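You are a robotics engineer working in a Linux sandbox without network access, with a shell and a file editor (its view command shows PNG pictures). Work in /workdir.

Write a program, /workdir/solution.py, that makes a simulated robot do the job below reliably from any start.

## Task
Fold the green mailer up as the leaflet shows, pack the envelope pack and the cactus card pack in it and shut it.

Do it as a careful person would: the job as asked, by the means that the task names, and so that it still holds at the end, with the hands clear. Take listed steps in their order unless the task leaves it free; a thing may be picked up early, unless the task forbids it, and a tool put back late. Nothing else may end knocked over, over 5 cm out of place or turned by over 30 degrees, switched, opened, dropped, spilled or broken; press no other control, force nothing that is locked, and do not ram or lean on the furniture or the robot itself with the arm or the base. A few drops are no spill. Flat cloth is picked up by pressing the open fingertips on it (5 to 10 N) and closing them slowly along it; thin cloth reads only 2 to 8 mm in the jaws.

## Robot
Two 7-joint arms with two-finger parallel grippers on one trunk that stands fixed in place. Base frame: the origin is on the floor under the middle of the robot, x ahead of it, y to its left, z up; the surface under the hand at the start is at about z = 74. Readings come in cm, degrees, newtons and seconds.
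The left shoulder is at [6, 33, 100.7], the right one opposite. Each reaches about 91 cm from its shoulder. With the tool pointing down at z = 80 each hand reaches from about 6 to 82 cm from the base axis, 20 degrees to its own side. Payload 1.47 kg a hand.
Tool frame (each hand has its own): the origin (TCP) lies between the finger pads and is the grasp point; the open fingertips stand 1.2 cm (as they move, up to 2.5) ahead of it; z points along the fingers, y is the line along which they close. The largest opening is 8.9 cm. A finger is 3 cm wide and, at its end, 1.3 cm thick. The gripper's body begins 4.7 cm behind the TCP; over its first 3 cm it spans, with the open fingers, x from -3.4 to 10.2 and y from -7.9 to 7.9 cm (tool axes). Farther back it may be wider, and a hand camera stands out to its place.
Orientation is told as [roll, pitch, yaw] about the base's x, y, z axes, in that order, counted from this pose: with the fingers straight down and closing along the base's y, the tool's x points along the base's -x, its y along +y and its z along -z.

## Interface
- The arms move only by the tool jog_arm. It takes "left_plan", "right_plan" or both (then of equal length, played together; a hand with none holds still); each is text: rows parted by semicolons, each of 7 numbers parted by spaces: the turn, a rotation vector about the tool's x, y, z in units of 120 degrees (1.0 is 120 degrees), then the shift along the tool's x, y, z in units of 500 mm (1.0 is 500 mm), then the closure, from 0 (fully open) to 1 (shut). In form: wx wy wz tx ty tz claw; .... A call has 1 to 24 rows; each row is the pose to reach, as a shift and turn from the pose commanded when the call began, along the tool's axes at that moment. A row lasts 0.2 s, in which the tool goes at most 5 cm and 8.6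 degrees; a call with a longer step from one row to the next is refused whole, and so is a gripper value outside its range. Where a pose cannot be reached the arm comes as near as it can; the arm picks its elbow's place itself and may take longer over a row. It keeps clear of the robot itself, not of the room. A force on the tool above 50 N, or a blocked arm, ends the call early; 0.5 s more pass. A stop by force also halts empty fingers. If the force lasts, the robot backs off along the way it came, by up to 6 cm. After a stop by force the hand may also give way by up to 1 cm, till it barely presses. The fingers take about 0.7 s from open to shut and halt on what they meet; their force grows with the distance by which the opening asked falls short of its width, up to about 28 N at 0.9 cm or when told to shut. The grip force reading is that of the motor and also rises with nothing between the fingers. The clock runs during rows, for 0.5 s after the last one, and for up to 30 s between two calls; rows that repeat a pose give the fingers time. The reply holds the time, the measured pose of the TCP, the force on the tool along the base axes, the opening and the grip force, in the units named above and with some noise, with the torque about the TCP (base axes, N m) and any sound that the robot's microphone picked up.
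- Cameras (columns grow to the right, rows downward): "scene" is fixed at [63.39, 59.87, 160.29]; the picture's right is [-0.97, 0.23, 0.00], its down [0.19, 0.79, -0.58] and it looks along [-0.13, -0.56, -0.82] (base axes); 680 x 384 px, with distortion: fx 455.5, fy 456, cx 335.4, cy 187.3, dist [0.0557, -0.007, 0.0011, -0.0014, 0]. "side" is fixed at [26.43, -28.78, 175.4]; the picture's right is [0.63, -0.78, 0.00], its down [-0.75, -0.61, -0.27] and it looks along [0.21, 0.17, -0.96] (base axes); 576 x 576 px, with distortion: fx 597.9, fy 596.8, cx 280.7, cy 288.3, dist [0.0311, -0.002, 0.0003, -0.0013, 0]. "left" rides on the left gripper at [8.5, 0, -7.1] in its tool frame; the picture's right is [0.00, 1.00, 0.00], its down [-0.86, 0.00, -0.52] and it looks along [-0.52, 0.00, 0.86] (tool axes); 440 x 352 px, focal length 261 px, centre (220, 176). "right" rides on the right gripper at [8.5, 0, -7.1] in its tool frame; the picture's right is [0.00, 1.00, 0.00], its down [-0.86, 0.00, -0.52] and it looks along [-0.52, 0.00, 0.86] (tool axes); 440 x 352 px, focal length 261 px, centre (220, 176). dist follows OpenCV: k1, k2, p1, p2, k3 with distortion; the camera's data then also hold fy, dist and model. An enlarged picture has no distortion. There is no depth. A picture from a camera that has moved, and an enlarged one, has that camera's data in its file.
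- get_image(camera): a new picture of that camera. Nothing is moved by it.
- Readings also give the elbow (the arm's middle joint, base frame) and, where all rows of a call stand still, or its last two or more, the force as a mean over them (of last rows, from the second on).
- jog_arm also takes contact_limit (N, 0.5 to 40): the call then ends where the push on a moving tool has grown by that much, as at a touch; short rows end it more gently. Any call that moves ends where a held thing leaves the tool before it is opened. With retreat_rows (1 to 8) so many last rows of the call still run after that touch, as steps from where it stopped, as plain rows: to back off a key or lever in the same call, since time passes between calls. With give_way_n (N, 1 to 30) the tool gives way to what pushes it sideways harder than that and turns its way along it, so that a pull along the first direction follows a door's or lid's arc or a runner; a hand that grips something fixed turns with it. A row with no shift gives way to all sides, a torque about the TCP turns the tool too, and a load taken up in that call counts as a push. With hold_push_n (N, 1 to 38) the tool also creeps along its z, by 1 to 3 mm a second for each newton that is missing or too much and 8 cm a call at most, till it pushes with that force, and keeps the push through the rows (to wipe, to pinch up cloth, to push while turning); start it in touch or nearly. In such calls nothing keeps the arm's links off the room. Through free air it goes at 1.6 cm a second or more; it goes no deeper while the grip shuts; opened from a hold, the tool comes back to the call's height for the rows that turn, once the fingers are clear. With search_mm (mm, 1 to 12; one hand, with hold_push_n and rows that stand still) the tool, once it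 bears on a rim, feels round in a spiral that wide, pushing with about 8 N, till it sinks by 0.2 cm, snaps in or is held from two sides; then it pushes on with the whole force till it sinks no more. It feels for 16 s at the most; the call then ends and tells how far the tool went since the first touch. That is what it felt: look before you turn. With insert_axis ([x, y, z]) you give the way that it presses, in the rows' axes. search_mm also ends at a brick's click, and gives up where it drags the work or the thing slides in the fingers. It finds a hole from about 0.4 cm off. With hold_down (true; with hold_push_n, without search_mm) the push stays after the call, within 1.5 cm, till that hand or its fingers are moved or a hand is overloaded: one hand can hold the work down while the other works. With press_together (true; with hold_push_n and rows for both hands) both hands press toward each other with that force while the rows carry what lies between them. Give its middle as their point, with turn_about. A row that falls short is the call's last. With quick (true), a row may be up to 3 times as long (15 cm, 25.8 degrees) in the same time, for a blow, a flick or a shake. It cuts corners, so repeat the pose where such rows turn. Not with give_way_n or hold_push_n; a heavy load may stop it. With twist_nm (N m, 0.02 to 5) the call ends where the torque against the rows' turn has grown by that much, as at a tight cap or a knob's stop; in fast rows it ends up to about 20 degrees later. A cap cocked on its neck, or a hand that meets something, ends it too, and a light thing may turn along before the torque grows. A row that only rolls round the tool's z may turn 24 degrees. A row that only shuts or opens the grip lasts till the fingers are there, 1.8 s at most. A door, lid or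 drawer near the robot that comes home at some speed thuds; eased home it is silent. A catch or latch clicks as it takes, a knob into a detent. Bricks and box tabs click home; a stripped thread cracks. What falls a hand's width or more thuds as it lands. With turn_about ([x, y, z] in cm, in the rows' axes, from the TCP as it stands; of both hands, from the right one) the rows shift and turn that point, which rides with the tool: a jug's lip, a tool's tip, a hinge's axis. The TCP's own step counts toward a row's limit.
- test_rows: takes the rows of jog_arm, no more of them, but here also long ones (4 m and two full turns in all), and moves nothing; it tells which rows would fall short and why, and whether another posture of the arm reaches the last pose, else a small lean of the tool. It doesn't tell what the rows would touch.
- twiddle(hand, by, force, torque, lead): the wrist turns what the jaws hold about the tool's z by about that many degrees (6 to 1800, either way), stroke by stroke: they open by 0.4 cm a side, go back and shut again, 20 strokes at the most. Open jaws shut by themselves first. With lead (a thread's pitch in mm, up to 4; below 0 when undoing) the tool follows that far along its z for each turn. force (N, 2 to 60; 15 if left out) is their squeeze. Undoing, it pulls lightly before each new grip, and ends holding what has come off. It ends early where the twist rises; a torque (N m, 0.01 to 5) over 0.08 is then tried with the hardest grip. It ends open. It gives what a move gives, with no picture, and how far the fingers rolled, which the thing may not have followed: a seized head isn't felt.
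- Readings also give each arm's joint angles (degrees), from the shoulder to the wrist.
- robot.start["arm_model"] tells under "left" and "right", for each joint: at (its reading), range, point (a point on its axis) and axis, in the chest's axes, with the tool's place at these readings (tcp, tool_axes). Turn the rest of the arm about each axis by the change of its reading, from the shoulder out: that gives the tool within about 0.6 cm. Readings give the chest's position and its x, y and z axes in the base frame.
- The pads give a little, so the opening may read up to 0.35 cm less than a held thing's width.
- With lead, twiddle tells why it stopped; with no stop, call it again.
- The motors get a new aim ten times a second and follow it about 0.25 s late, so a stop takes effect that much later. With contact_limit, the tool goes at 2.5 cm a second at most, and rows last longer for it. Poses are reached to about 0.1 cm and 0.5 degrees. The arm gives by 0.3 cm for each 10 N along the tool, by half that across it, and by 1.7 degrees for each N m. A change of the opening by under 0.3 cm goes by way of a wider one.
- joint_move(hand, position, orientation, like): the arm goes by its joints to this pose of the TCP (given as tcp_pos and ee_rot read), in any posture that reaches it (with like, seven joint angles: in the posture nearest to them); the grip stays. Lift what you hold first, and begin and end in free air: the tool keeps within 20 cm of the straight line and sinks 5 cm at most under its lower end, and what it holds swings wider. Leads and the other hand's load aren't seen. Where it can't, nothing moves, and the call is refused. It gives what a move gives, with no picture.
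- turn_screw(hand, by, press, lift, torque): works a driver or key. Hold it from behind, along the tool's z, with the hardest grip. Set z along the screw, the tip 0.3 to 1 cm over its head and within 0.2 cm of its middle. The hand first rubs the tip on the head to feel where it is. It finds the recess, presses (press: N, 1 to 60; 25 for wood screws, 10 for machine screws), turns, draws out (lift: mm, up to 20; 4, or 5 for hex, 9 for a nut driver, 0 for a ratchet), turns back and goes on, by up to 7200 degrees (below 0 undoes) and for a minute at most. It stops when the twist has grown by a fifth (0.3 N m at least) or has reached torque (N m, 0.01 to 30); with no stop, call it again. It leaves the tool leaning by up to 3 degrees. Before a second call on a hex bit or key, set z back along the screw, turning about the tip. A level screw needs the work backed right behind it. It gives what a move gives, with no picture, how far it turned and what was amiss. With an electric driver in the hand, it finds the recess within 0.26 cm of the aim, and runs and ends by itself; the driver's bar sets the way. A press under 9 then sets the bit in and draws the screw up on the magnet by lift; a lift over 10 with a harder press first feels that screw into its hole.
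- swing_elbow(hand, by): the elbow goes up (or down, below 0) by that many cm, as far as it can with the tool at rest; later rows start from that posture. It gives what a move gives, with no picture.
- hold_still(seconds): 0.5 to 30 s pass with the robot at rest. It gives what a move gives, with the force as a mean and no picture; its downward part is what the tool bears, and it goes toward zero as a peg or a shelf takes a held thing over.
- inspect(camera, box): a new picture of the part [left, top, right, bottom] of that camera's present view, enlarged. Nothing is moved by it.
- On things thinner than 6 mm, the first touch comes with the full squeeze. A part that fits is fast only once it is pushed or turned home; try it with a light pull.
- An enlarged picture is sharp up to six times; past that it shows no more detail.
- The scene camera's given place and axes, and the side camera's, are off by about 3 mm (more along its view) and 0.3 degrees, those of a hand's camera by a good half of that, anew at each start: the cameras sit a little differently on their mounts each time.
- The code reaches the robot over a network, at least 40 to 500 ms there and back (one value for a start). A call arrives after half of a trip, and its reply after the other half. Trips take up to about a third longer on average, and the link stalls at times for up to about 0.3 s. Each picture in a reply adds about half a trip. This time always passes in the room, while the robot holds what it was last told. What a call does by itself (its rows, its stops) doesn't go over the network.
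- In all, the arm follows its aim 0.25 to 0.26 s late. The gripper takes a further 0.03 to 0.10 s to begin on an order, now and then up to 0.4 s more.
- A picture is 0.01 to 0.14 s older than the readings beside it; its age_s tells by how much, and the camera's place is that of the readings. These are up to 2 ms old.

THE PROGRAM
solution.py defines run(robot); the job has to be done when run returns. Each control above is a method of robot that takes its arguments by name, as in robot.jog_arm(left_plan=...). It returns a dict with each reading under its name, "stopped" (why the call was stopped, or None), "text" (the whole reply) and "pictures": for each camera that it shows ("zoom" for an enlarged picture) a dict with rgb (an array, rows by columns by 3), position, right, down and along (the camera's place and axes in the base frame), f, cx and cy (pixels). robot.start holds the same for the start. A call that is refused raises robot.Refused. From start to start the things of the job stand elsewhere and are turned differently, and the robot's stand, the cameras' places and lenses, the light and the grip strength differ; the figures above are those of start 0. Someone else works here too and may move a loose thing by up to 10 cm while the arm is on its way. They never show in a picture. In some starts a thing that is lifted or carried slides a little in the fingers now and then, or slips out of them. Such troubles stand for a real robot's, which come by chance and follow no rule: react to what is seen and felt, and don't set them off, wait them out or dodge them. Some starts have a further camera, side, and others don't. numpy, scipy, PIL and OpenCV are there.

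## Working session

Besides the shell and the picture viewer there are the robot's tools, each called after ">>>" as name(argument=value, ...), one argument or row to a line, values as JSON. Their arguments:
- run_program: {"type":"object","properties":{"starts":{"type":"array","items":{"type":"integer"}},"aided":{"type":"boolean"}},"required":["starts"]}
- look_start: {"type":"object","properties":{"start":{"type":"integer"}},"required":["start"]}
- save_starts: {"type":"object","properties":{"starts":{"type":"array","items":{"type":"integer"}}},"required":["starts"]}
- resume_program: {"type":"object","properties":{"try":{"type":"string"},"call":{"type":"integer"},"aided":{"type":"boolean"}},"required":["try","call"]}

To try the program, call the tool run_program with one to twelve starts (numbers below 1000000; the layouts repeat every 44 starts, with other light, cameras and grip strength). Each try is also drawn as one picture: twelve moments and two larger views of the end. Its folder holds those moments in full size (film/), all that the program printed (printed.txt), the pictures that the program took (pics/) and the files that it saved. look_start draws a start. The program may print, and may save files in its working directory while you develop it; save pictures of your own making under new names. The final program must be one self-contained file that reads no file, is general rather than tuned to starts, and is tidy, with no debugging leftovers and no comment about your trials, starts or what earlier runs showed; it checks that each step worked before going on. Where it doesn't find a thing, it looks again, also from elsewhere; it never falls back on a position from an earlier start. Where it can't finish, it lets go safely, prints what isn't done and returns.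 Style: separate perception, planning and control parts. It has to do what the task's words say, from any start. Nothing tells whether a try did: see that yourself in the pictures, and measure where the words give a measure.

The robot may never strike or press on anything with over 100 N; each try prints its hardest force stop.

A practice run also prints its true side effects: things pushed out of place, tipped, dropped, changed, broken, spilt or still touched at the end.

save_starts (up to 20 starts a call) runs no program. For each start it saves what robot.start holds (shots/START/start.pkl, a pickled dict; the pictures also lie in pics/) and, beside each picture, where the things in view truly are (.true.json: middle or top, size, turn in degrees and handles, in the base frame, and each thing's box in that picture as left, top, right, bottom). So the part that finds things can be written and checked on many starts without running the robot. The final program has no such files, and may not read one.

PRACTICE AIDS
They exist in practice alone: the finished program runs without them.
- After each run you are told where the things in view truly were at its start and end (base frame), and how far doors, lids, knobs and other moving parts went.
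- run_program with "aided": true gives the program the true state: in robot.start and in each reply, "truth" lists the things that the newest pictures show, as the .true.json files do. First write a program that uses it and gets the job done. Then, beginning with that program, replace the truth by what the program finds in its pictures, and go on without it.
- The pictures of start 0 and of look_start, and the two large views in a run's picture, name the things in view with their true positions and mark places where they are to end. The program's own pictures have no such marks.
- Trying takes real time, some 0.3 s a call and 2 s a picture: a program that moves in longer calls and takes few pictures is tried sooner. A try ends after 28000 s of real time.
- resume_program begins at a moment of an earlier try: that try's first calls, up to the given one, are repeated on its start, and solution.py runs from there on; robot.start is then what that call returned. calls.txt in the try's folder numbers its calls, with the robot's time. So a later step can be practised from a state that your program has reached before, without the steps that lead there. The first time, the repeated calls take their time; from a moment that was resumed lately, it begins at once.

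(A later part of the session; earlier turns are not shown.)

```bash
cd /workdir && cat dev/f_geo.py dev/f_see.py
```

```text
import collections
import contextlib
import math
import re

import cv2
import numpy as np
from scipy.spatial.transform import Rotation

# ---------------------------------------------------------------- geometry

X, Y, Z = np.eye(3)
TOOL_DOWN = np.diag([-1.0, 1.0, -1.0])
HANDS = ("left", "right")
SIGN = {"left": -1, "right": 1}
RIGHT, BACK, LEFT, FRONT = 0.0, 90.0, 180.0, 270.0
FULL_OPENING = 8.9
TABLE_Z, TABLE_DEPTH, TABLE_WIDTH = 74.0, 60.0, 85.0


def sin(deg):
    return math.sin(math.radians(deg))


def cos(deg):
    return math.cos(math.radians(deg))


def wrap(deg):
    return (deg + 180.0) % 360.0 - 180.0


def direction(bearing):
    return np.array([cos(bearing), sin(bearing), 0.0])


def bearing_of(vector):
    return math.degrees(math.atan2(vector[1], vector[0]))


def rot(axis, deg):
    """Rotation matrix about a unit axis."""
    x, y, z = axis
    k = np.array([[0, -z, y], [z, 0, -x], [-y, x, 0]])
    return np.eye(3) + sin(deg) * k + (1 - cos(deg)) * k @ k


def turn_between(a, b):
    return math.degrees(math.acos(min(1.0, max(-1.0, (np.trace(a.T @ b) - 1) / 2))))


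def tip_ahead(opening):
    """How far the fingertips stand ahead of the TCP; the fingers swing on links."""
    return -1.75 + math.sqrt(4.2 ** 2 - (opening / 2 - 1.45) ** 2) + 0.25 * max(0.0, 1 - opening / 4)


class Pose:
    """A pose of a hand: TCP, tool axes as columns, and the opening of the jaws."""

    def __init__(self, pos, axes, opening):
        self.pos, self.axes, self.opening = np.array(pos, float), axes, opening

    def moved(self, shift):
        return Pose(self.pos + shift, self.axes, self.opening)

    def opened(self, opening):
        return Pose(self.pos, self.axes, opening)

    def back(self, distance):
        return self.moved(-distance * self.axes[:, 2])

    def turned(self, centre, axis, deg):
        turn = rot(axis, deg)
        return Pose(centre + turn @ (self.pos - centre), turn @ self.axes, self.opening)

    def tip(self):
        return self.pos + tip_ahead(self.opening) * self.axes[:, 2]


class Frame:
    """A frame that stands on the table. For the mailer: u right, v to the lid, w up."""

    def __init__(self, x, y, yaw):
        self.origin, self.yaw, self.axes = np.array([x, y, TABLE_Z]), wrap(yaw), rot(Z, yaw)

    def distance(self, other):
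        return float(np.linalg.norm(other.origin - self.origin))

    def shifted(self, shift, turn=0.0):
        return Frame(*(self.origin + shift)[:2], self.yaw + turn)

    def world(self, points):
        return np.asarray(points, float) @ self.axes.T + self.origin

    def local(self, points):
        return (np.asarray(points, float) - self.origin) @ self.axes

    def pose(self, point, camera, lean=0.0, towards=0.0, opening=0.0, at=(0.0, 0.0)):
        """The pose that puts the spot `at` (tool x, y) of the fingertips on `point`.

        The hand's camera sticks out to the bearing `camera`; the hand then leans
        by `lean` degrees from the vertical to the bearing `towards`.
        """
        axes = self.axes @ rot((-sin(towards), cos(towards), 0), lean) @ rot(Z, camera + 180) @ TOOL_DOWN
        return Pose(self.world(point) - axes @ (at[0], at[1], tip_ahead(opening)), axes, opening)


# ---------------------------------------------------------------- the mailer

CARD = 0.15
WALL_V, WALL_H = 5.85, 6.0
EAR_U, SIDE_U, ROLL_U, INNER_U, FLAP_END = 8.85, 9.07, 15.08, 15.56, 21.5
LID_V, TUCK_V, TUCK_END, WING_U = 11.85, 23.35, 28.75, 8.26


def mailer_panels():
    """name: (parent, point on the hinge, hinge axis, outline in the flat blank)."""
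    def both(half):
        return half + [(-u, v) for u, v in half[::-1]]

    panels = {
        "base": (None, None, None, both([(SIDE_U, -WALL_V), (SIDE_U, WALL_V)])),
        "front": ("base", (0, -WALL_V), -X, both([(1.1, -LID_V), (EAR_U, -LID_V), (EAR_U, -WALL_V)])
                  + [(-0.8, -11.05), (0, -10.75), (0.8, -11.05)]),
        "back": ("base", (0, WALL_V), X, both([(EAR_U, WALL_V), (EAR_U, LID_V)])),
        "lid": ("back", (0, LID_V), X, both([(WING_U, LID_V), (WING_U, TUCK_V)])),
        "tuck": ("lid", (0, TUCK_V), X, both([(7.82, TUCK_V), (7.82, 26.7), (7.65, 27.5), (7.2, 28.15),
                                              (6.55, 28.6), (5.75, TUCK_END)])),
    }
    ear = [(EAR_U, 6.05), (13.9, 6.05), (14.35, 6.5), (14.35, 10.1), (11.9, 11.42), (EAR_U, 11.68)]
    wing = [(WING_U, 12.05), (9.1, 12.2), (9.9, 12.55), (10.9, 13.25), (11.9, 14.35), (12.75, 15.65),
            (13.48, 17.0), (13.48, 21.0), (WING_U, 22.85)]
    for side, s in (("left", -1), ("right", 1)):
        for name, parent, hinge, outline in (
                ("front ear", "front", EAR_U, [(u, -v) for u, v in ear]),
                ("back ear", "back", EAR_U, ear),
                ("outer", "base", SIDE_U, [(SIDE_U, -5.92), (ROLL_U, -5.92), (ROLL_U, 5.92), (SIDE_U, 5.92)]),
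                ("top", side + " outer", ROLL_U, [(ROLL_U, -5.65), (INNER_U, -5.65), (INNER_U, 5.65), (ROLL_U, 5.65)]),
                ("inner", side + " top", INNER_U, [(INNER_U, -5.65), (FLAP_END, -5.33), (FLAP_END, 5.33), (INNER_U, 5.65)]),
                ("wing", "lid", WING_U, wing)):
            panels[side + " " + name] = (parent, (s * hinge, 0), -s * Y, [(s * u, v) for u, v in outline])
    return panels


PANELS = mailer_panels()


def folded(angles):
    """name: (rotation, shift) of each panel in the mailer's frame, for these hinge angles."""
    placed = {}
    for name, (parent, point, axis, _) in PANELS.items():
        if parent is None:
            placed[name] = (np.eye(3), np.array([0, 0, CARD / 2]))
        else:
            turn, hinge = rot(axis, angles.get(name, 0.0)), np.array([point[0], point[1], 0.0])
            r, t = placed[parent]
            placed[name] = (r @ turn, t + r @ (hinge - turn @ hinge))
    return placed


def outlines(angles):
    """name: corners of each panel in the mailer's frame, for these hinge angles."""
    return {name: np.array(PANELS[name][3]) @ r[:, :2].T + t for name, (r, t) in folded(angles).items()}


# ---------------------------------------------------------------- the other things

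STAND_U, STAND_V, BOARD_LEAN, BOARD_HEIGHT = 21.0, 9.55, 28.0, 26.5
BOARD_SLOPE = sin(BOARD_LEAN) / cos(BOARD_LEAN)
STAND_FACES = [np.array([(-STAND_U, -STAND_V, CARD), (STAND_U, -STAND_V, CARD), (STAND_U, v, w), (-STAND_U, v, w)])
               for v, w in ((STAND_V, CARD), (BOARD_HEIGHT * BOARD_SLOPE - STAND_V, BOARD_HEIGHT))]

Pack = collections.namedtuple("Pack", "name size colour mark")
PACKS = (Pack("envelope pack", (9.2, 5.8, 1.6), "pink", (3.3, 5.8)),
         Pack("cactus card pack", (8.8, 5.5, 1.8), "white", (8.1, 4.85)))


class Table(collections.namedtuple("Table", "front left")):
    """The table top, by the x of its front edge and the y of its left edge."""

    def margin(self, points):
        """How far inside the table's edges the points lie."""
        x, y = points[..., 0], points[..., 1]
        return np.minimum(np.minimum(x - self.front, self.front + TABLE_DEPTH - x),
                          np.minimum(self.left - y, y - self.left + TABLE_WIDTH))


# ---------------------------------------------------------------- perception

MISFIT = 0.08


class View:
    """A picture with its camera's place. Colours are counted in parts of the table's colour."""

    def __init__(self, picture, wood=None, backdrop=None):
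        self.position = np.array(picture["position"], float)
        self.axes = np.array([picture[name] for name in ("right", "down", "along")], float).T
        self.focal, self.centre = picture["f"], np.array([picture["cx"], picture["cy"]]) - 0.5
        self.rgb = cv2.GaussianBlur(picture["rgb"].astype(np.float32), (0, 0), 0.6) + 1
        self.wood = self._table_colour() if wood is None else wood
        self.rgb /= self.wood
        self.leaflet = self._board_pixels(backdrop) if backdrop else False

    def _board_pixels(self, stand):
        rays, (u, v, w) = self._rays() @ stand.axes, stand.local(self.position)
        length = (w * BOARD_SLOPE - STAND_V - v) / np.maximum(rays[..., 1] - rays[..., 2] * BOARD_SLOPE, 1e-3)
        up = w + length * rays[..., 2]
        return (abs(u + length * rays[..., 0]) < STAND_U) & (up > 0) & (up < BOARD_HEIGHT)

    def _rays(self):
        pixels = np.moveaxis(np.indices(self.rgb.shape[:2])[::-1], 0, -1)
        return np.dstack([(pixels - self.centre) / self.focal, np.ones(pixels.shape[:2])]) @ self.axes.T

    def _table_colour(self):
        """Of all that lies in front of the robot, the table's wood is the least blue."""
        colours = self.plan(self.rgb, (47, -28), (80, 30), TABLE_Z, 0.5, np.nan).reshape(-1, 3)
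        colours = colours[colours[:, 1] > 0.5 * np.nanmedian(colours[:, 1])]
        blue = np.log(colours[:, 2] / colours[:, 0])
        return np.median(colours[abs(blue - np.percentile(blue, 12)) < 0.1], axis=0)

    def project(self, points):
        seen = (points - self.position) @ self.axes
        return self.focal * seen[..., :2] / np.maximum(seen[..., 2:], 1.0) + self.centre

    def on_table(self):
        """Where each pixel's ray meets the table's plane."""
        rays = self._rays()
        return self.position + rays * (TABLE_Z - self.position[2]) / np.minimum(rays[..., 2:], -1e-3)

    def plan(self, image, low, high, z, step, unseen=0.0):
        """The image as seen from above on the level z: rows along x, columns along y."""
        x, y = np.meshgrid(np.arange(low[0], high[0], step), np.arange(low[1], high[1], step), indexing="ij")
        pixels = self.project(np.dstack([x, y, np.full_like(x, z)])).astype(np.float32)
        return cv2.remap(image, pixels, None, cv2.INTER_LINEAR, borderValue=(unseen,) * 3)

    def green(self):
        """From 1 on green card to -1 on wood.

        Grey may be an arm that hides the card, so it counts less. So does green where the leaflet is the backdrop,
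        since that may be one of its drawings.
        """
        red, green, _ = np.moveaxis(self.rgb, -1, 0)
        likeness = np.interp(np.log((green + 0.02) / (red + 0.02)), (0.05, 0.15, 0.27, 0.45), (-1, -0.4, -0.3, 1))
        return np.where(self.leaflet, np.interp(likeness, (-0.4, 1), (-1, 0.35)), likeness).astype(np.float32)

    def paper(self, colour):
        """From 1 on pink or white paper to -1 on wood."""
        red, green, blue = np.log(np.moveaxis(self.rgb, -1, 0))
        if colour == "pink":
            likeness = np.minimum((blue - green - 0.14) / 0.08, (0.08 - green + red) / 0.05)
        else:
            likeness = np.minimum((blue - red - 0.17) / 0.1, (0.16 - abs(green - red - 0.2)) / 0.08)
        return np.clip(likeness, -1, 1) * (green > -0.9)


def climb(score, start, spread):
    """Seeks the highest score near the start, by sampling from a cloud that shrinks around the best."""
    rng = np.random.default_rng(0)
    mean, cover = np.array(start, float), np.diag(np.square(spread, dtype=float))
    count = 16 + 4 * len(mean)
    weights = np.log(count // 4 + 0.5) - np.log(np.arange(1, count // 4 + 1))
    weights /= weights.sum()
    rate = min(0.55, 2.6 / len(mean))
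    for _ in range(round(13 / rate)):
        steps = rng.multivariate_normal(np.zeros(len(mean)), cover, count)
        best = steps[np.argsort([-score(mean + step) for step in steps])[:len(weights)]]
        mean, cover = mean + weights @ best, (1 - rate) * cover + rate * (best.T * weights) @ best
    return mean


class Silhouette:
    """Tells how much of a view's evidence a set of flat faces covers, in square centimetres."""

    def __init__(self, view, evidence, corners, margin):
        self.view = view
        per_cm = view.focal / np.linalg.norm(corners.mean(axis=0) - view.position)
        pixels, size = view.project(corners), np.array(evidence.shape[::-1])
        self.low = np.clip(pixels.min(axis=0) - margin * per_cm, 0, size - 2).astype(int)
        high = np.clip(pixels.max(axis=0) + margin * per_cm, self.low + 2, size).astype(int)
        crop = evidence[self.low[1]:high[1], self.low[0]:high[0]].astype(np.float32)
        self.evidence = cv2.resize(crop, None, fx=2, fy=2)
        self.per_cm = 2 * per_cm

    def mask(self, faces):
        mask = np.zeros(self.evidence.shape, np.uint8)
        pixels = np.rint(16 * (2 * (self.view.project(np.vstack(faces)) - self.low) + 0.5)).astype(np.int32)
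        first = 0
        for face in faces:
            cv2.fillPoly(mask, [pixels[first:first + len(face)]], 1, cv2.LINE_8, 4)
            first += len(face)
        return mask

    def covered(self, faces):
        mask = self.mask(faces)
        return cv2.mean(self.evidence, mask)[0] * cv2.countNonZero(mask) / self.per_cm ** 2

    def misfit(self, faces):
        """The areas that speak for the faces, and against them: wood within their outline, or the thing beyond."""
        mask = self.mask(faces)
        inside = cv2.distanceTransform(mask, cv2.DIST_L2, 3) / self.per_cm
        outside = cv2.distanceTransform(1 - mask, cv2.DIST_L2, 3) / self.per_cm
        against = (abs(inside - 1.2) < 0.8) & (self.evidence < -0.8) | (abs(outside - 1.2) < 0.8) & (self.evidence > 0.5)
        return np.array([((mask > 0) & (self.evidence > 0.5)).sum(), against.sum()]) / self.per_cm ** 2


def find_table(views):
    """Finds the front and left edges, as the first steps in colour on the way out from the middle."""
    def edge(axis, low, high, inward):
        steps = []
        for view in views:
            hidden = cv2.dilate(((view.green() > -0.1) | (view.rgb[..., 1] < 0.2)).astype(np.uint8), np.ones((5, 5)))
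            colour = np.where(hidden[..., None], np.nan, np.log(view.rgb)).astype(np.float32)
            colour = np.moveaxis(view.plan(colour, low, high, TABLE_Z, 0.2, np.nan), axis, 0)
            inner, outer = (colour[4:], colour[:-4])[::inward]
            steps.append(np.where(inner[..., 2] - inner[..., 0] < 0.2, np.abs(inner - outer).max(axis=2), np.nan))
        rise = np.array([np.median(row[row >= 0]) if (row >= 0).sum() > 50 else 0.0 for row in np.hstack(steps)])
        strong = np.flatnonzero(rise > max(0.11, 0.4 * rise.max()))
        if not len(strong):
            return None
        first = strong[-1] if inward > 0 else strong[0]
        return low[axis] + 0.2 * (strong[abs(strong - first) < 6].mean() + 2)

    front = edge(0, (19, -28), (52, 31), 1)
    left = front and edge(1, (front + 1, 28), (front + 55, 64), -1)
    return Table(front, left) if left else None


def find_stand(views, table, guess, spread):
    """The frame of the leaflet's stand, or None."""
    def faces(place):
        frame = Frame(*place)
        return [frame.world(face) for face in STAND_FACES]

    start = (*guess.origin[:2], guess.yaw)
    tests = [Silhouette(view, np.where(view.green() > 0, -0.4, view.paper("white"))
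                        * (table.margin(view.on_table()) > 1.5), np.vstack(faces(start)), 3 * spread) for view in views]
    place = climb(lambda p: sum(test.covered(faces(p)) for test in tests), start, (spread, spread, 1.5 * spread))
    agree, against = sum(test.misfit(faces(place)) for test in tests)
    return Frame(*place) if agree > 60 and against < 0.4 * agree else None


def find_blank(views):
    """A rough frame of the flat blank, wherever it lies."""
    low, high = (-10, -60), (115, 90)
    evidence = sum(view.plan(cv2.blur(view.green(), (4, 4)), low, high, TABLE_Z, 1.0) for view in views)
    best = (-np.inf, None)
    for yaw in range(0, 360, 6):
        shape = np.zeros((61, 61), np.float32)
        for face in outlines({}).values():
            cv2.fillPoly(shape, [np.rint(8 * (face @ rot(Z, yaw).T + 30)[:, 1::-1]).astype(np.int32)], 1, cv2.LINE_8, 3)
        _, score, _, (column, row) = cv2.minMaxLoc(cv2.matchTemplate(evidence, shape, cv2.TM_CCORR) / shape.sum())
        best = max(best, (score, Frame(low[0] + row + 30, low[1] + column + 30, yaw)), key=lambda pair: pair[0])
    return best[1]


def fit_mailer(views, guess, angles, unsure, spread):
    """The mailer's frame and hinge angles that explain the views best, and the share that they don't explain.

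    `unsure` names the hinges that may differ from `angles`, and by about how much.
    """
    def faces(values):
        frame = Frame(*values[:3])
        return [frame.world(face) for face in outlines({**angles, **dict(zip(unsure, values[3:]))}).values()]

    def score(values):
        shape = faces(values)
        return sum(test.covered(shape) for test in tests) - 0.3 * np.square((values - start) / spreads).sum()

    start = np.array([*guess.origin[:2], guess.yaw, *(angles.get(name, 0.0) for name in unsure)])
    spreads = np.array([spread, spread, 3 * spread, *unsure.values()])
    tests = [Silhouette(view, view.green(), np.vstack(faces(start)), 4 + 2 * spread) for view in views]
    values = climb(score, start, spreads)
    agree, against = sum(test.misfit(faces(values)) for test in tests)
    return Frame(*values[:3]), {**angles, **dict(zip(unsure, values[3:]))}, against / agree if agree > 60 else 1.0


def has_moved(view, box, angles):
    """Whether the mailer, as far as the view shows it, fits clearly better in another place."""
    shape = outlines(angles).values()

    def faces(frame):
        return [frame.world(face) for face in shape]

    test = Silhouette(view, view.green(), np.vstack(faces(box)), 12)
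    best = Frame(*climb(lambda place: test.covered(faces(Frame(*place))), (*box.origin[:2], box.yaw), (3, 3, 6)))
    return (test.covered(faces(best)) > test.covered(faces(box)) + 12
            and (best.distance(box) > 1.3 or abs(wrap(best.yaw - box.yaw)) > 5))


def find_pack(view, pack, low, high, lift=0.0):
    """The frame of a pack that lies flat between those corners, by the mark on its top; or None.

    Either mark holds more blue light than what is around it; the pink one also keeps its hue in shadow.
    """
    step, z = 0.1, TABLE_Z + lift + pack.size[2]
    blue, paper = (view.plan(image, low, high, z, step) for image in (view.rgb[..., 2], view.paper(pack.colour)))
    masks = [blue > level for level in np.geomspace(0.4, 2.0, 16)]
    if pack.colour == "pink":
        masks.append(paper > 0.2)
    best = (0.9, None)
    for mask in masks:
        count, labels, stats, _ = cv2.connectedComponentsWithStats(mask.astype(np.uint8))
        for label in range(1, count):
            if 0.6 < stats[label, cv2.CC_STAT_AREA] * step ** 2 / np.prod(pack.mark) < 1.3:
                mark = labels == label
                (x, y), (a, b), yaw = cv2.minAreaRect(np.argwhere(mark).astype(np.float32))
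                for size, turn in (((a, b), 0), ((b, a), 90)):
                    error = np.abs(np.array(size) * step + step - pack.mark).max()
                    if error < best[0] and paper[mark].mean() > 0:
                        best = (error, Frame(low[0] + x * step, low[1] + y * step, yaw + turn))
    return best[1]
```

```bash
cd /workdir && cat dev/f_plan.py
```

```text
# ---------------------------------------------------------------- planning

SHOULDERS = {"left": np.array([6.0, 33.0, 100.7]), "right": np.array([6.0, -33.0, 100.7])}
WRIST_BEHIND, WRIST_REACH, ROBOT_FRONT = 24.5, 66.0, 17.5
CAMERA_PLACE, CAMERA_TILT = np.array([8.5, 0.0, -7.1]), 31.3
FINGER = np.array([(x, y * half, -back) for x in (-1.5, 1.5) for y in (-1, 1)
                   for half, back in ((0.65, 0.0), (1.25, 0.9), (1.25, 2.5))])
WORLD = Frame(0, 0, 0)
BALANCE = np.array([0.0, 5.9, 0.0])
OFF_THE_LID, PUSH_SLANT = 12.0, 44.0


def other(hand):
    return HANDS[1 - HANDS.index(hand)]


def mirrored(side, bearing):
    """Bearings are given for the mailer's right side."""
    return bearing if side == "right" else 180 - bearing


def lean_and_bearing(axes):
    """Splits an orientation into its lean (a rotation vector) and the camera's bearing."""
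    normal = np.cross(-Z, axes[:, 2])
    size = np.linalg.norm(normal)
    lean = normal * math.atan2(size, -axes[2, 2]) / max(size, 1e-9)
    return lean, bearing_of(Rotation.from_rotvec(-lean).apply(axes[:, 0]))


def wrist_place(hand, pose):
    return pose.back(WRIST_BEHIND).pos - SHOULDERS[hand]


def reach(hand, pose):
    return np.linalg.norm(wrist_place(hand, pose))


def wrist_twist(hand, pose):
    """About what the last joint has to turn for this pose; it can't pass 175 degrees."""
    return wrap(lean_and_bearing(pose.axes)[1] - bearing_of(wrist_place(hand, pose)))


def lookout(x, y, height):
    """The pose from which a hand's camera looks straight down on that spot."""
    axes = WORLD.pose((0, 0, 0), 0, CAMERA_TILT, 180).axes
    return Pose(WORLD.world((x, y, height)) - axes @ CAMERA_PLACE, axes, FULL_OPENING)


def rest(hand, opening):
    return WORLD.pose((34, -SIGN[hand] * 38, 30), -SIGN[hand] * 60, opening=opening)


# Where things go on the table

def into_stand(stand, points):
    """How deep the deepest of the points reaches into the stand's foot, with some air around that."""
    local = np.abs(stand.local(points))
    return np.maximum(np.minimum(STAND_U + 1 - local[..., 0], STAND_V + 1 - local[..., 1]), 0).max(axis=-1)


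def rim(angles):
    """Points along the edges of the panels, as far as they are near the table."""
    points = np.vstack([np.linspace(face, np.roll(face, 1, axis=0), 3, endpoint=False).reshape(-1, 3)
                        for face in outlines(angles).values()])
    return points[(points[:, 2] < 4) & (np.linalg.norm(points[:, :2], axis=1) > 10)]


def wall_reach(box):
    """The longer of the reaches that the two arms need to raise the back wall."""
    return max(reach("left", under_the_tuck(box)[1]), reach("right", blank_hold(box, -4.2)))


def wall_station(table, stand):
    """For the front and back walls: the tuck flap overhangs the left edge, so a finger gets under it."""
    places = [Frame(max(table.front + x, ROBOT_FRONT + 22), table.left - 22.8 * cos(yaw) - 2 * sin(yaw), yaw)
              for x in (10, 8.5) for yaw in range(0, 21, 5)]
    return min(places, key=lambda place: into_stand(stand, place.world(rim({}))) + place.yaw / 20
               + max(0, wall_reach(place) - WRIST_REACH))


def at_station(box, station):
    """Whether the tuck flap lies within 2 cm of its place over the edge, and the rest of the blank about right."""
    flap = (2, TUCK_V, 0)
    return (abs(box.world(flap)[1] - station.world(flap)[1]) < 2 and abs(box.origin[0] - station.origin[0]) < 2.5
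            and abs(wrap(box.yaw - station.yaw)) < 8 and wall_reach(box) < max(70, wall_reach(station) + 1.5))


def box_station(table, stand):
    """For the rest: the front faces the robot, either hand has one side, and a hand fits in before the leaflet."""
    y = max(3, table.left - 49)
    foot = stand.world(np.linspace((-STAND_U, -STAND_V, 0), (STAND_U, -STAND_V, 0), 22))
    return Frame(max(table.front + 9, 42, foot[abs(foot[:, 1] - y) < 22, 0].min(initial=63) - 13), y, -90)


def parking_spot(table, station, pack, neighbour):
    """A place for a pack to the right of the side flap's reach, with room for the fingers; None if it lies well."""
    edge, far = station.origin[1] - 29.5, min(table.front + 23, 65)
    if pack.origin[1] < edge + 1.5 and pack.origin[0] < far + 1:
        return None
    wanted = Frame(table.front + (6 if pack.origin[0] < neighbour.origin[0] else 19), edge, 0)
    spots = [Frame(x, y, 90) for x in np.arange(table.front + 6, far)
             for y in np.arange(edge, table.left - TABLE_WIDTH + 5, -1)]
    return min(spots or [wanted], key=lambda spot: spot.distance(wanted) + 5 * max(0, 12.5 - spot.distance(neighbour)))


def route(start, goal, angles, table, stand):
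    """Frames along which the mailer slides to the goal, clear of the stand and the robot, and well on the table."""
    share = np.linspace(0, 1, 21)[:, None]
    straight = (*start.origin[:2], start.yaw) + share * (*(goal.origin - start.origin)[:2], wrap(goal.yaw - start.yaw))
    points = np.vstack([(0, 0, 0), BALANCE, rim(angles)])

    def bent(bends):
        return straight + np.sin(np.pi * share) * (*bends[:2], 0) + np.sin(2 * np.pi * share) * (*bends[2:], 0)

    def score(bends):
        places = bent(bends)
        swept = np.array([Frame(*place).world(points) for place in places])
        trouble = (into_stand(stand, swept) + np.maximum(ROBOT_FRONT - swept[..., 0].min(axis=1), 0)
                   + 2 * np.maximum(7 - table.margin(swept[:, :2]).min(axis=1), 0))
        return -np.square(trouble).mean() - 0.02 * np.square(bends).sum() ** 0.5

    return [Frame(*place) for place in bent(climb(score, np.zeros(4), np.full(4, 3.0)))]


def next_slide(box, station, table, stand):
    """The frames of one slide to the station. The blank may lag in turning, so beside the stand it turns first."""
    frames = [frame for frame in route(box, station, {}, table, stand)
              if abs(wrap(frame.yaw - box.yaw)) < 62 and frame.distance(box) < 20]
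    points = rim({})

    def partly(way, turn):
        return [box.shifted(way * (frame.origin - box.origin), turn * wrap(frame.yaw - box.yaw)) for frame in frames]

    def bump(places):
        return max(into_stand(stand, place.world(points)) for place in places)

    for way in (1.0, 0.6, 0.3):
        if bump(partly(way, 0.3)) < max(1.0, bump(frames) + 0.3):
            break
    return partly(way, 1.0)


def stroke(frames, table, stand):
    """The way of the left hand's open fingertips that slide the flat blank through these frames.

    The card slips a little under them, so they go and turn further than it should. It turns
    with them only while it slides, so where the way is too short for the turn they stir as well.
    """
    start = frames[0]
    steps = np.array([(*(frame.origin - start.origin)[:2], wrap(frame.yaw - start.yaw)) for frame in frames])
    laps = max(0, math.ceil((abs(steps[-1, 2]) / 2 - start.distance(frames[-1]) - 2) / 12))
    share = np.linspace(0, 1, 9 + 8 * laps)
    steps = np.array([np.interp(share, np.linspace(0, 1, len(steps)), column) for column in steps.T]).T

    def poses(spot, camera):
        first = start.pose(spot, camera, opening=FULL_OPENING)
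        return [Pose(first.pos + 1.15 * (start.shifted((x, y, 0), turn).world(spot) - start.world(spot))
                     + 2 * (direction(360 * laps * s) - X), rot(Z, 1.15 * turn) @ first.axes, FULL_OPENING)
                for s, (x, y, turn) in zip(share, steps)]

    def trouble(path):
        return max(max(0, 6.5 - table.margin(pose.pos)) + max(0, abs(wrist_twist("left", pose)) - 135) / 5
                   + max(0, reach("left", pose) - WRIST_REACH + 2)
                   + max(0, 8 - np.max(np.abs(stand.local(pose.pos)[:2]) - (STAND_U, STAND_V))) for pose in path)

    spots = {17.5: 0.0 if abs(steps[-1, 2]) > 25 else 1.5, 9.0: 0.1, -8.5: 1.5}
    options = [(poses((0, v, CARD), camera), dislike) for v, dislike in spots.items() for camera in (BACK, FRONT)]
    return min(options, key=lambda option: trouble(option[0]) + option[1])[0]


# Getting the blank out from under the leaflet's board

def blank_points():
    """Points all over the flat blank, and how much room a fingertip has there to lean on it.

    It doesn't hold on the creases, nor on the base and the front wall, which give way under it.
    """
    points = []
    for name, (_, _, _, outline) in PANELS.items():
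        face = np.array(outline, np.float32)
        for u in np.arange(face[:, 0].min(), face[:, 0].max() + 0.1, 0.4):
            for v in np.arange(face[:, 1].min(), face[:, 1].max() + 0.1, 0.4):
                room = cv2.pointPolygonTest(face, (float(u), float(v)), True)
                if room > -0.1:
                    points.append((u, v, 0, -3 if name in ("base", "front") else room))
    return np.array(points)[:, :3], np.array(points)[:, 3]


BLANK_POINTS, BLANK_ROOM = blank_points()
Pinch = collections.namedtuple("Pinch", "middle way depth hold")


def find_pinch(box, stand, table, apart):
    """How the blank gets out from between the stand's foot and its board, or None if it isn't in there.

    Gives the middle of the clamped stretch in the stand's frame, the way and
    the distance that the card has to go, and a spot in line where it can be held
    with the arms that far apart.
    """
    points = box.world(BLANK_POINTS)
    local = stand.local(points)
    under = local[(abs(local[:, 1] + STAND_V) < 0.3) & (abs(local[:, 0]) < STAND_U + 0.4)]
    if not len(under):
        return None
    middle = np.array([(under[:, 0].min() + under[:, 0].max()) / 2, -STAND_V, 0])
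    cramped = 20 * np.maximum(2.0 - BLANK_ROOM, 0) + 20 * np.maximum(2.0 - table.margin(points), 0)
    options = []
    for slant in range(-10, 19, 4):
        way = direction(FRONT - slant)
        travel = (local[:, 1] + STAND_V) / -way[1]
        depth = max(0, travel[abs(local[:, 0] + travel * way[0]) < STAND_U + 0.4].max())
        along = (local - middle) @ way
        cost = (3 * abs((local - middle) @ np.cross(Z, way)) + 0.3 * along + abs(slant - 5) / 8
                + 10 * np.maximum(hold_distance(stand, middle, stand.axes @ way, apart) - along, 0) + cramped)
        options.append((depth + cost.min(), Pinch(middle, stand.axes @ way, depth, points[cost.argmin()])))
    return min(options, key=lambda option: option[0])[1]


def hold_distance(stand, spot, way, apart):
    """How far along that way the left hand has to be, if the right arm is to reach that spot of the board."""
    bearings = bearing_of(SHOULDERS["right"] - stand.world(spot)), stand.yaw + FRONT + PUSH_SLANT - 4
    return max(apart + 7, apart / max(0.4, min(sin(bearing - bearing_of(way)) for bearing in bearings)))


def push_room(stand, home, pinch):
    """How far the stand can be pushed off the blank before it passes its place."""
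    return min((stand.world(pinch.middle) - home.world(pinch.middle)) @ pinch.way,
               (stand.origin - home.origin) @ pinch.way + 1)


def run_up(box, stand, home, table, pinch, apart):
    """The shift by which to draw the blank, with the stand on it, to get room for that push."""
    way, room = home.axes @ direction(FRONT - 12), push_room(stand, home, pinch)
    for length in np.arange(np.clip(1.5 * pinch.depth + 4, 6, 12) - room, 0, -0.5):
        goal, drawn = box.shifted(length * way), stand.shifted(length * way)
        hold = drawn.world(pinch.middle) + hold_distance(drawn, pinch.middle, way, apart) * way
        if (min(table.margin(hold), table.margin(pinch.hold + length * way) + 1) > 3
                and table.margin(goal.world(BALANCE)) > 6 and goal.world(rim({}))[:, 0].min() > ROBOT_FRONT):
            return length * way
    return np.zeros(3)


def drift(stand, home):
    """How far the stand is to the left of where pushes on its board's face can bring it home from."""
    aside, ahead, _ = stand.local(home.origin)
    return aside - 0.2 * max(ahead, 0)


def way_home(stand, home):
    """Where along its board a push takes the free stand home, and how that spot then moves."""
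    aside, ahead, _ = stand.local(home.origin)
    slant = np.clip(aside / ahead, -0.35, 0.35)
    turn = math.radians(wrap(home.yaw - stand.yaw))
    along = np.clip((STAND_U ** 2 + STAND_V ** 2) * turn / ahead - STAND_V * slant, -17, 17)
    ahead = max(1.0, min(ahead + along * turn, 2 * ahead))
    return along, stand.axes @ (slant * ahead, ahead, 0)


def board_push(stand, along):
    """The right hand's shut fingers low on the board. The hand lies back to its shoulder, clear of the left arm."""
    return stand.pose((along, 2.2 * BOARD_SLOPE - STAND_V - 0.5, 2.2), BACK + PUSH_SLANT, 65, FRONT + PUSH_SLANT)


def pinch_push(stand, home, pinch):
    """On the clamped stretch, and off its middle to the side that turns the stand straight."""
    steer = np.clip(0.2 * wrap(stand.yaw - home.yaw), -min(3, 0.4 * pinch.depth), 3)
    along = pinch.middle[0] - min(1.5, 0.35 * (pinch.middle[0] + STAND_U)) - steer
    return board_push(stand, max(along, 0.1 - STAND_U))


def edge_push(stand):
    """The left hand's shut fingers with their flank on the board's left edge."""
    return stand.pose((-STAND_U - 1.1, 4 * BOARD_SLOPE - STAND_V + 1.5, 3.2), BACK - 10, 58, FRONT - 10)


# The front and back walls

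def wall_push(box, side, along, out, up, lean):
    """A shut finger that comes from that side, with its leading edge `out` from the middle."""
    return box.pose(out * direction(side) + along * direction(side + 90) + up * Z, side, lean, side, at=(-1.5, 0))


def wall_arc(box, side, along, angles, radius=4.7):
    """The finger's way on the outside of the front or back wall as that turns through the angles."""
    return [wall_push(box, side, along, WALL_V + radius * cos(a) + CARD / 2 * sin(a),
                      CARD / 2 + radius * sin(a) - CARD / 2 * cos(a),
                      np.interp(a, (30, 70, 115, 141, 160), (25, 42, 24, 24, 20))) for a in angles]


def blank_hold(box, v):
    """The right hand's fingertips on the blank. The hand leans away from the rising lid."""
    return box.pose((2, v, CARD), FRONT, 32, FRONT, 6.0, at=(1.5, 0))


def under_the_tuck(box):
    """Down beside the table's edge, under the overhanging tuck flap and up with it."""
    return [wall_push(box, BACK, -2, *spot) for spot in (
        (32, 4, 55), (32, -2.3, 55), (26.2, -2.3, 55), (26, 1.5, 58), (24, 9, 68), (20.5, 10.2, 72))]


def lid_arc(box, hinge, angles):
    """The finger's way under the lid as all of the blank beyond the front or the back wall's hinge turns up."""
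    knots, radii, leans = (((21, 45, 70, 88), (28.2, 28, 27.8, 27.5), (72, 72, 58, 52)) if hinge < 0 else
                           ((32, 60, 100), (16, 16.25, 16.6), (64, 64, 50)))
    return [wall_push(box, BACK, -2, hinge + np.interp(a, knots, radii) * cos(a), np.interp(a, knots, radii) * sin(a),
                      np.interp(a, knots, leans)) for a in angles]


def wall_grip(box, side, out=4.3):
    """The open jaws across the front wall, that far to the side of its middle."""
    outward = mirrored(side, RIGHT)
    return box.pose((SIGN[side] * out, -WALL_V, 3.0), outward, 26, outward, 1.5).opened(4)


def carry_grip(box):
    return box.pose((2, -WALL_V, 3.0), RIGHT, opening=1.5).opened(4)


# The ears and the side flaps

def against(box, angles, panel, spot, camera, lean, towards, gap=0.0):
    """A shut finger whose flank lies on the outer face of a panel, at that spot of the flat blank."""
    turn, shift = folded(angles)[panel]
    outward = -turn[:, 2]
    axes = box.axes.T @ box.pose((0, 0, 0), camera, lean, towards).axes
    standoff = -(FINGER @ axes.T @ outward).min() + CARD / 2 + gap
    return box.pose(turn[:, :2] @ spot + shift + standoff * outward, camera, lean, towards)


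def ear_push(box, angles, side, end, angle, gap=0.0):
    """A finger on an ear that stands at that angle to its wall. It stays clear of the table if the wall sags."""
    name = f"{side} {end} ear"
    if end == "front":
        spot, camera, lean, towards = (EAR_U + 3.4, -8.8), -30.0, 10.0, 10.0
    else:
        spot = (EAR_U + np.interp(angle, (0, 90), (4.2, 3.2)), 8.7)
        camera = towards = np.interp(angle, (0, 60, 150), (0, -25, -58))
        lean = np.interp(angle, (0, 60, 150), (44, 42, 30))
    pose = against(box, {**angles, name: angle}, name, (SIGN[side] * spot[0], spot[1]),
                   mirrored(side, camera), lean, mirrored(side, towards), gap)
    return pose.moved(Z * max(0.0, TABLE_Z + 1.7 - pose.tip()[2]))


def ear_grip(box, wall, ear):
    """The open jaws across the left back ear, with the back wall and the ear at those angles."""
    turn, shift = folded({"back": 90, "left back ear": ear})["left back ear"]
    outward = 180 + ear
    upright = box.pose(turn[:, :2] @ (-EAR_U - 4.3, WALL_V + 2.6) + shift, outward + 180, 30, outward, 1.0)
    return upright.turned(box.world((0, WALL_V, 0)), box.axes[:, 0], wall - 90).opened(4)


def rocked(box, pose, side, angle, foot):
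    """A pose carried along as the box is rocked onto that side."""
    return pose.turned(box.world((SIGN[side] * foot, 0, 0)), box.axes[:, 1], SIGN[side] * angle)


def flap_pose(box, side, out, up, lean, opening, finger="outer"):
    """The jaws at a side flap; the place is that of the tip of the "inner" or the "outer" finger.

    The hand leans forward to keep its camera off the lid; more so on the right, where the box may swing toward it.
    """
    sign = SIGN[side]
    axes = rot(box.axes[:, 1], sign * lean) @ box.pose((0, 0, 0), BACK, 24 if side == "right" else 17, FRONT).axes
    edge = sign * (opening / 2 if finger == "outer" else -opening / 2 - 0.65)
    return Pose(box.world((sign * out, -1.9, up)) - axes @ (0, edge, tip_ahead(opening)), axes, opening)


def at_flap(box, side, along, above, rock, wall, finger, opening=4.2):
    """A flap pose counted from the flap's foot, with the box rocked away and the outer wall raised."""
    angle = rock + wall
    return flap_pose(box, side, SIDE_U * (2 * cos(rock) - 1) + along * cos(angle) - above * sin(angle),
                     2 * SIDE_U * sin(rock) + along * sin(angle) + above * cos(angle), 58, opening, finger)


def roll_way(box, side):
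    """The jaws' way with a raised flap between them: up to the ears, and around them into the box."""
    return ([at_flap(box, side, along, -0.1, 0, wall, "outer", opening)
             for along, wall, opening in ((5, 52, 4.2), (4.7, 65, 4.2), (4.3, 78, 4.4), (3.9, 88, 4.6))]
            + [flap_pose(box, side, 9.3, *stage) for stage in ((4.2, 30, 4.0), (3.6, 10, 3.6), (2.6, 0, 2.4))])


def roll_pinch(box, side, up, opening):
    """The jaws over a rolled side wall, with their tips at that height."""
    return flap_pose(box, side, 9.15, up, 0, max(opening, 0.6)).opened(opening)


# The packs and the lid

def pack_grip(frame, pack, lean, lift=0.0):
    """The jaws across a pack's width, with the camera on the side to which the frame's x axis points."""
    return frame.pose((0, 0, 0.65 + lift), 0, lean, 0, pack.size[1])


def easiest_grip(frame, pack, leans, box):
    """The way round (as a frame) and the lean in which the right hand takes a pack best, its camera off the lid."""
    def strain(option):
        grip = pack_grip(option[0], pack, option[1]).back(5)
        u, v, _ = box.local(option[0].world(10 * X))
        return (max(0, abs(wrist_twist("right", grip) - 15) - 115) / 4 + max(0, reach("right", grip) - WRIST_REACH + 2)
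                + abs(wrap(option[0].yaw - 110)) / 200 + 5 * max(0, 10.5 - math.hypot(max(0, abs(u) - SIDE_U), v - WALL_V)))

    return min(((frame.shifted(0, turn), lean) for lean in leans for turn in (0, 180)), key=strain)


def pack_place(box):
    """In the middle of the mailer, clear of the lid's wings and the tuck flap."""
    return Frame(*box.world((0, 0.3, 0))[:2], box.yaw + FRONT)


def pack_doorstep(box):
    return pack_place(box).shifted(box.axes @ (17, -3, 0))


def way_to_doorstep(box, frame):
    """The frames over which a pack gets next to the mailer. It turns only where the camera swings clear of the lid."""
    doorstep, out = pack_doorstep(box), box.local(frame.origin)[0]
    turn = wrist_twist("right", doorstep.pose(Z, 0)) - wrist_twist("right", frame.pose(Z, 0))
    if turn < 30:
        return [doorstep] if out > 19 else []
    clear = frame.shifted(max(0, 28 - out) * box.axes[:, 0])
    turned = Frame(*clear.origin[:2], doorstep.yaw - 60)
    return [stop for stop, needed in ((clear, out < 27), (turned, turn > 65), (doorstep, True)) if needed]


def lies_well(box, frame, pack):
    corners = box.local(frame.world([(x * pack.size[0] / 2, y * pack.size[1] / 2, 0) for x in (-1, 1) for y in (-1, 1)]))
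    return abs(corners[:, 0]).max() < 6 and corners[:, 1].min() > 0.6 - WALL_V


def lid_slope(angles):
    return angles["back"] + angles["lid"]


def at_slope(angles, slope, **others):
    return {**angles, "lid": slope - angles["back"], **others}


def lid_pose(box, angles, side, out, up, inward, opening):
    """The jaws from that side across the lid, counted from the middle of its hinge: outward, up and off its inner face."""
    wall, turn, outward = angles["back"], rot(X, lid_slope(angles) - 90), mirrored(side, RIGHT)
    hinge = np.array((0, WALL_V + WALL_H * cos(wall), CARD / 2 + WALL_H * sin(wall)))
    axes = box.axes @ turn @ box.axes.T @ box.pose((0, 0, 0), outward, 65, outward).axes
    return Pose(box.world(hinge + turn @ (SIGN[side] * out, -inward, up)) - axes[:, 2] * tip_ahead(opening), axes, opening)


def wing_way(box, angles, side):
    """From behind the wing and round with it, till the jaws clamp it flat on the lid."""
    stages = ((18, -2.5, 4.4), (11.8, -2.5, 4.4), (11.8, -0.7, 4.4), (11.4, 1.2, 4.4), (10.6, 2.3, 4.4), (9, 3.2, 4.4),
              (7.2, 3.2, 4.4), (5.9, 2.3, 3.4), (5.6, 1.3, 2.2))
    return [lid_pose(box, angles, side, out, 7.3, front - opening / 2, opening)
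            for out, front, opening in stages] + [lid_pose(box, angles, side, 5.6, 7.3, -0.15, 0.6).opened(0)]


def wing_clamp(box, angles, side, slope):
    return lid_pose(box, at_slope(angles, slope), side, 5.6, 7.3, 0.15, 0.6).opened(0)


def wing_release(box, angles, side, slope, inward):
    """The jaws open, and slide off the lid's side."""
    return [lid_pose(box, at_slope(angles, slope), side, out, up, inward, 2) for out, up in ((5.6, 7.3), (16, 10.4))]


def tuck_crease(box, angles, angle, gap=0.0):
    """A finger on the tuck flap of the upright lid. It is near the left hand, or the mailer would turn in that."""
    return against(box, {**angles, "tuck": angle}, "tuck", (-2, TUCK_V + 4.2), RIGHT, 30, -12, gap)


def tuck_push(box, angles, slope, angle, down, gap=0.0):
    """A finger on the tuck flap of the sinking lid, that far from its hinge."""
    return against(box, at_slope(angles, slope, tuck=angle), "tuck", (-1.5, TUCK_V + down), -45, 45, -45, gap)


def lid_push(box, angles, slope, gap=0.0):
    return against(box, at_slope(angles, slope), "lid", (0, LID_V + 9.3), -45, 25, -45, gap)
```

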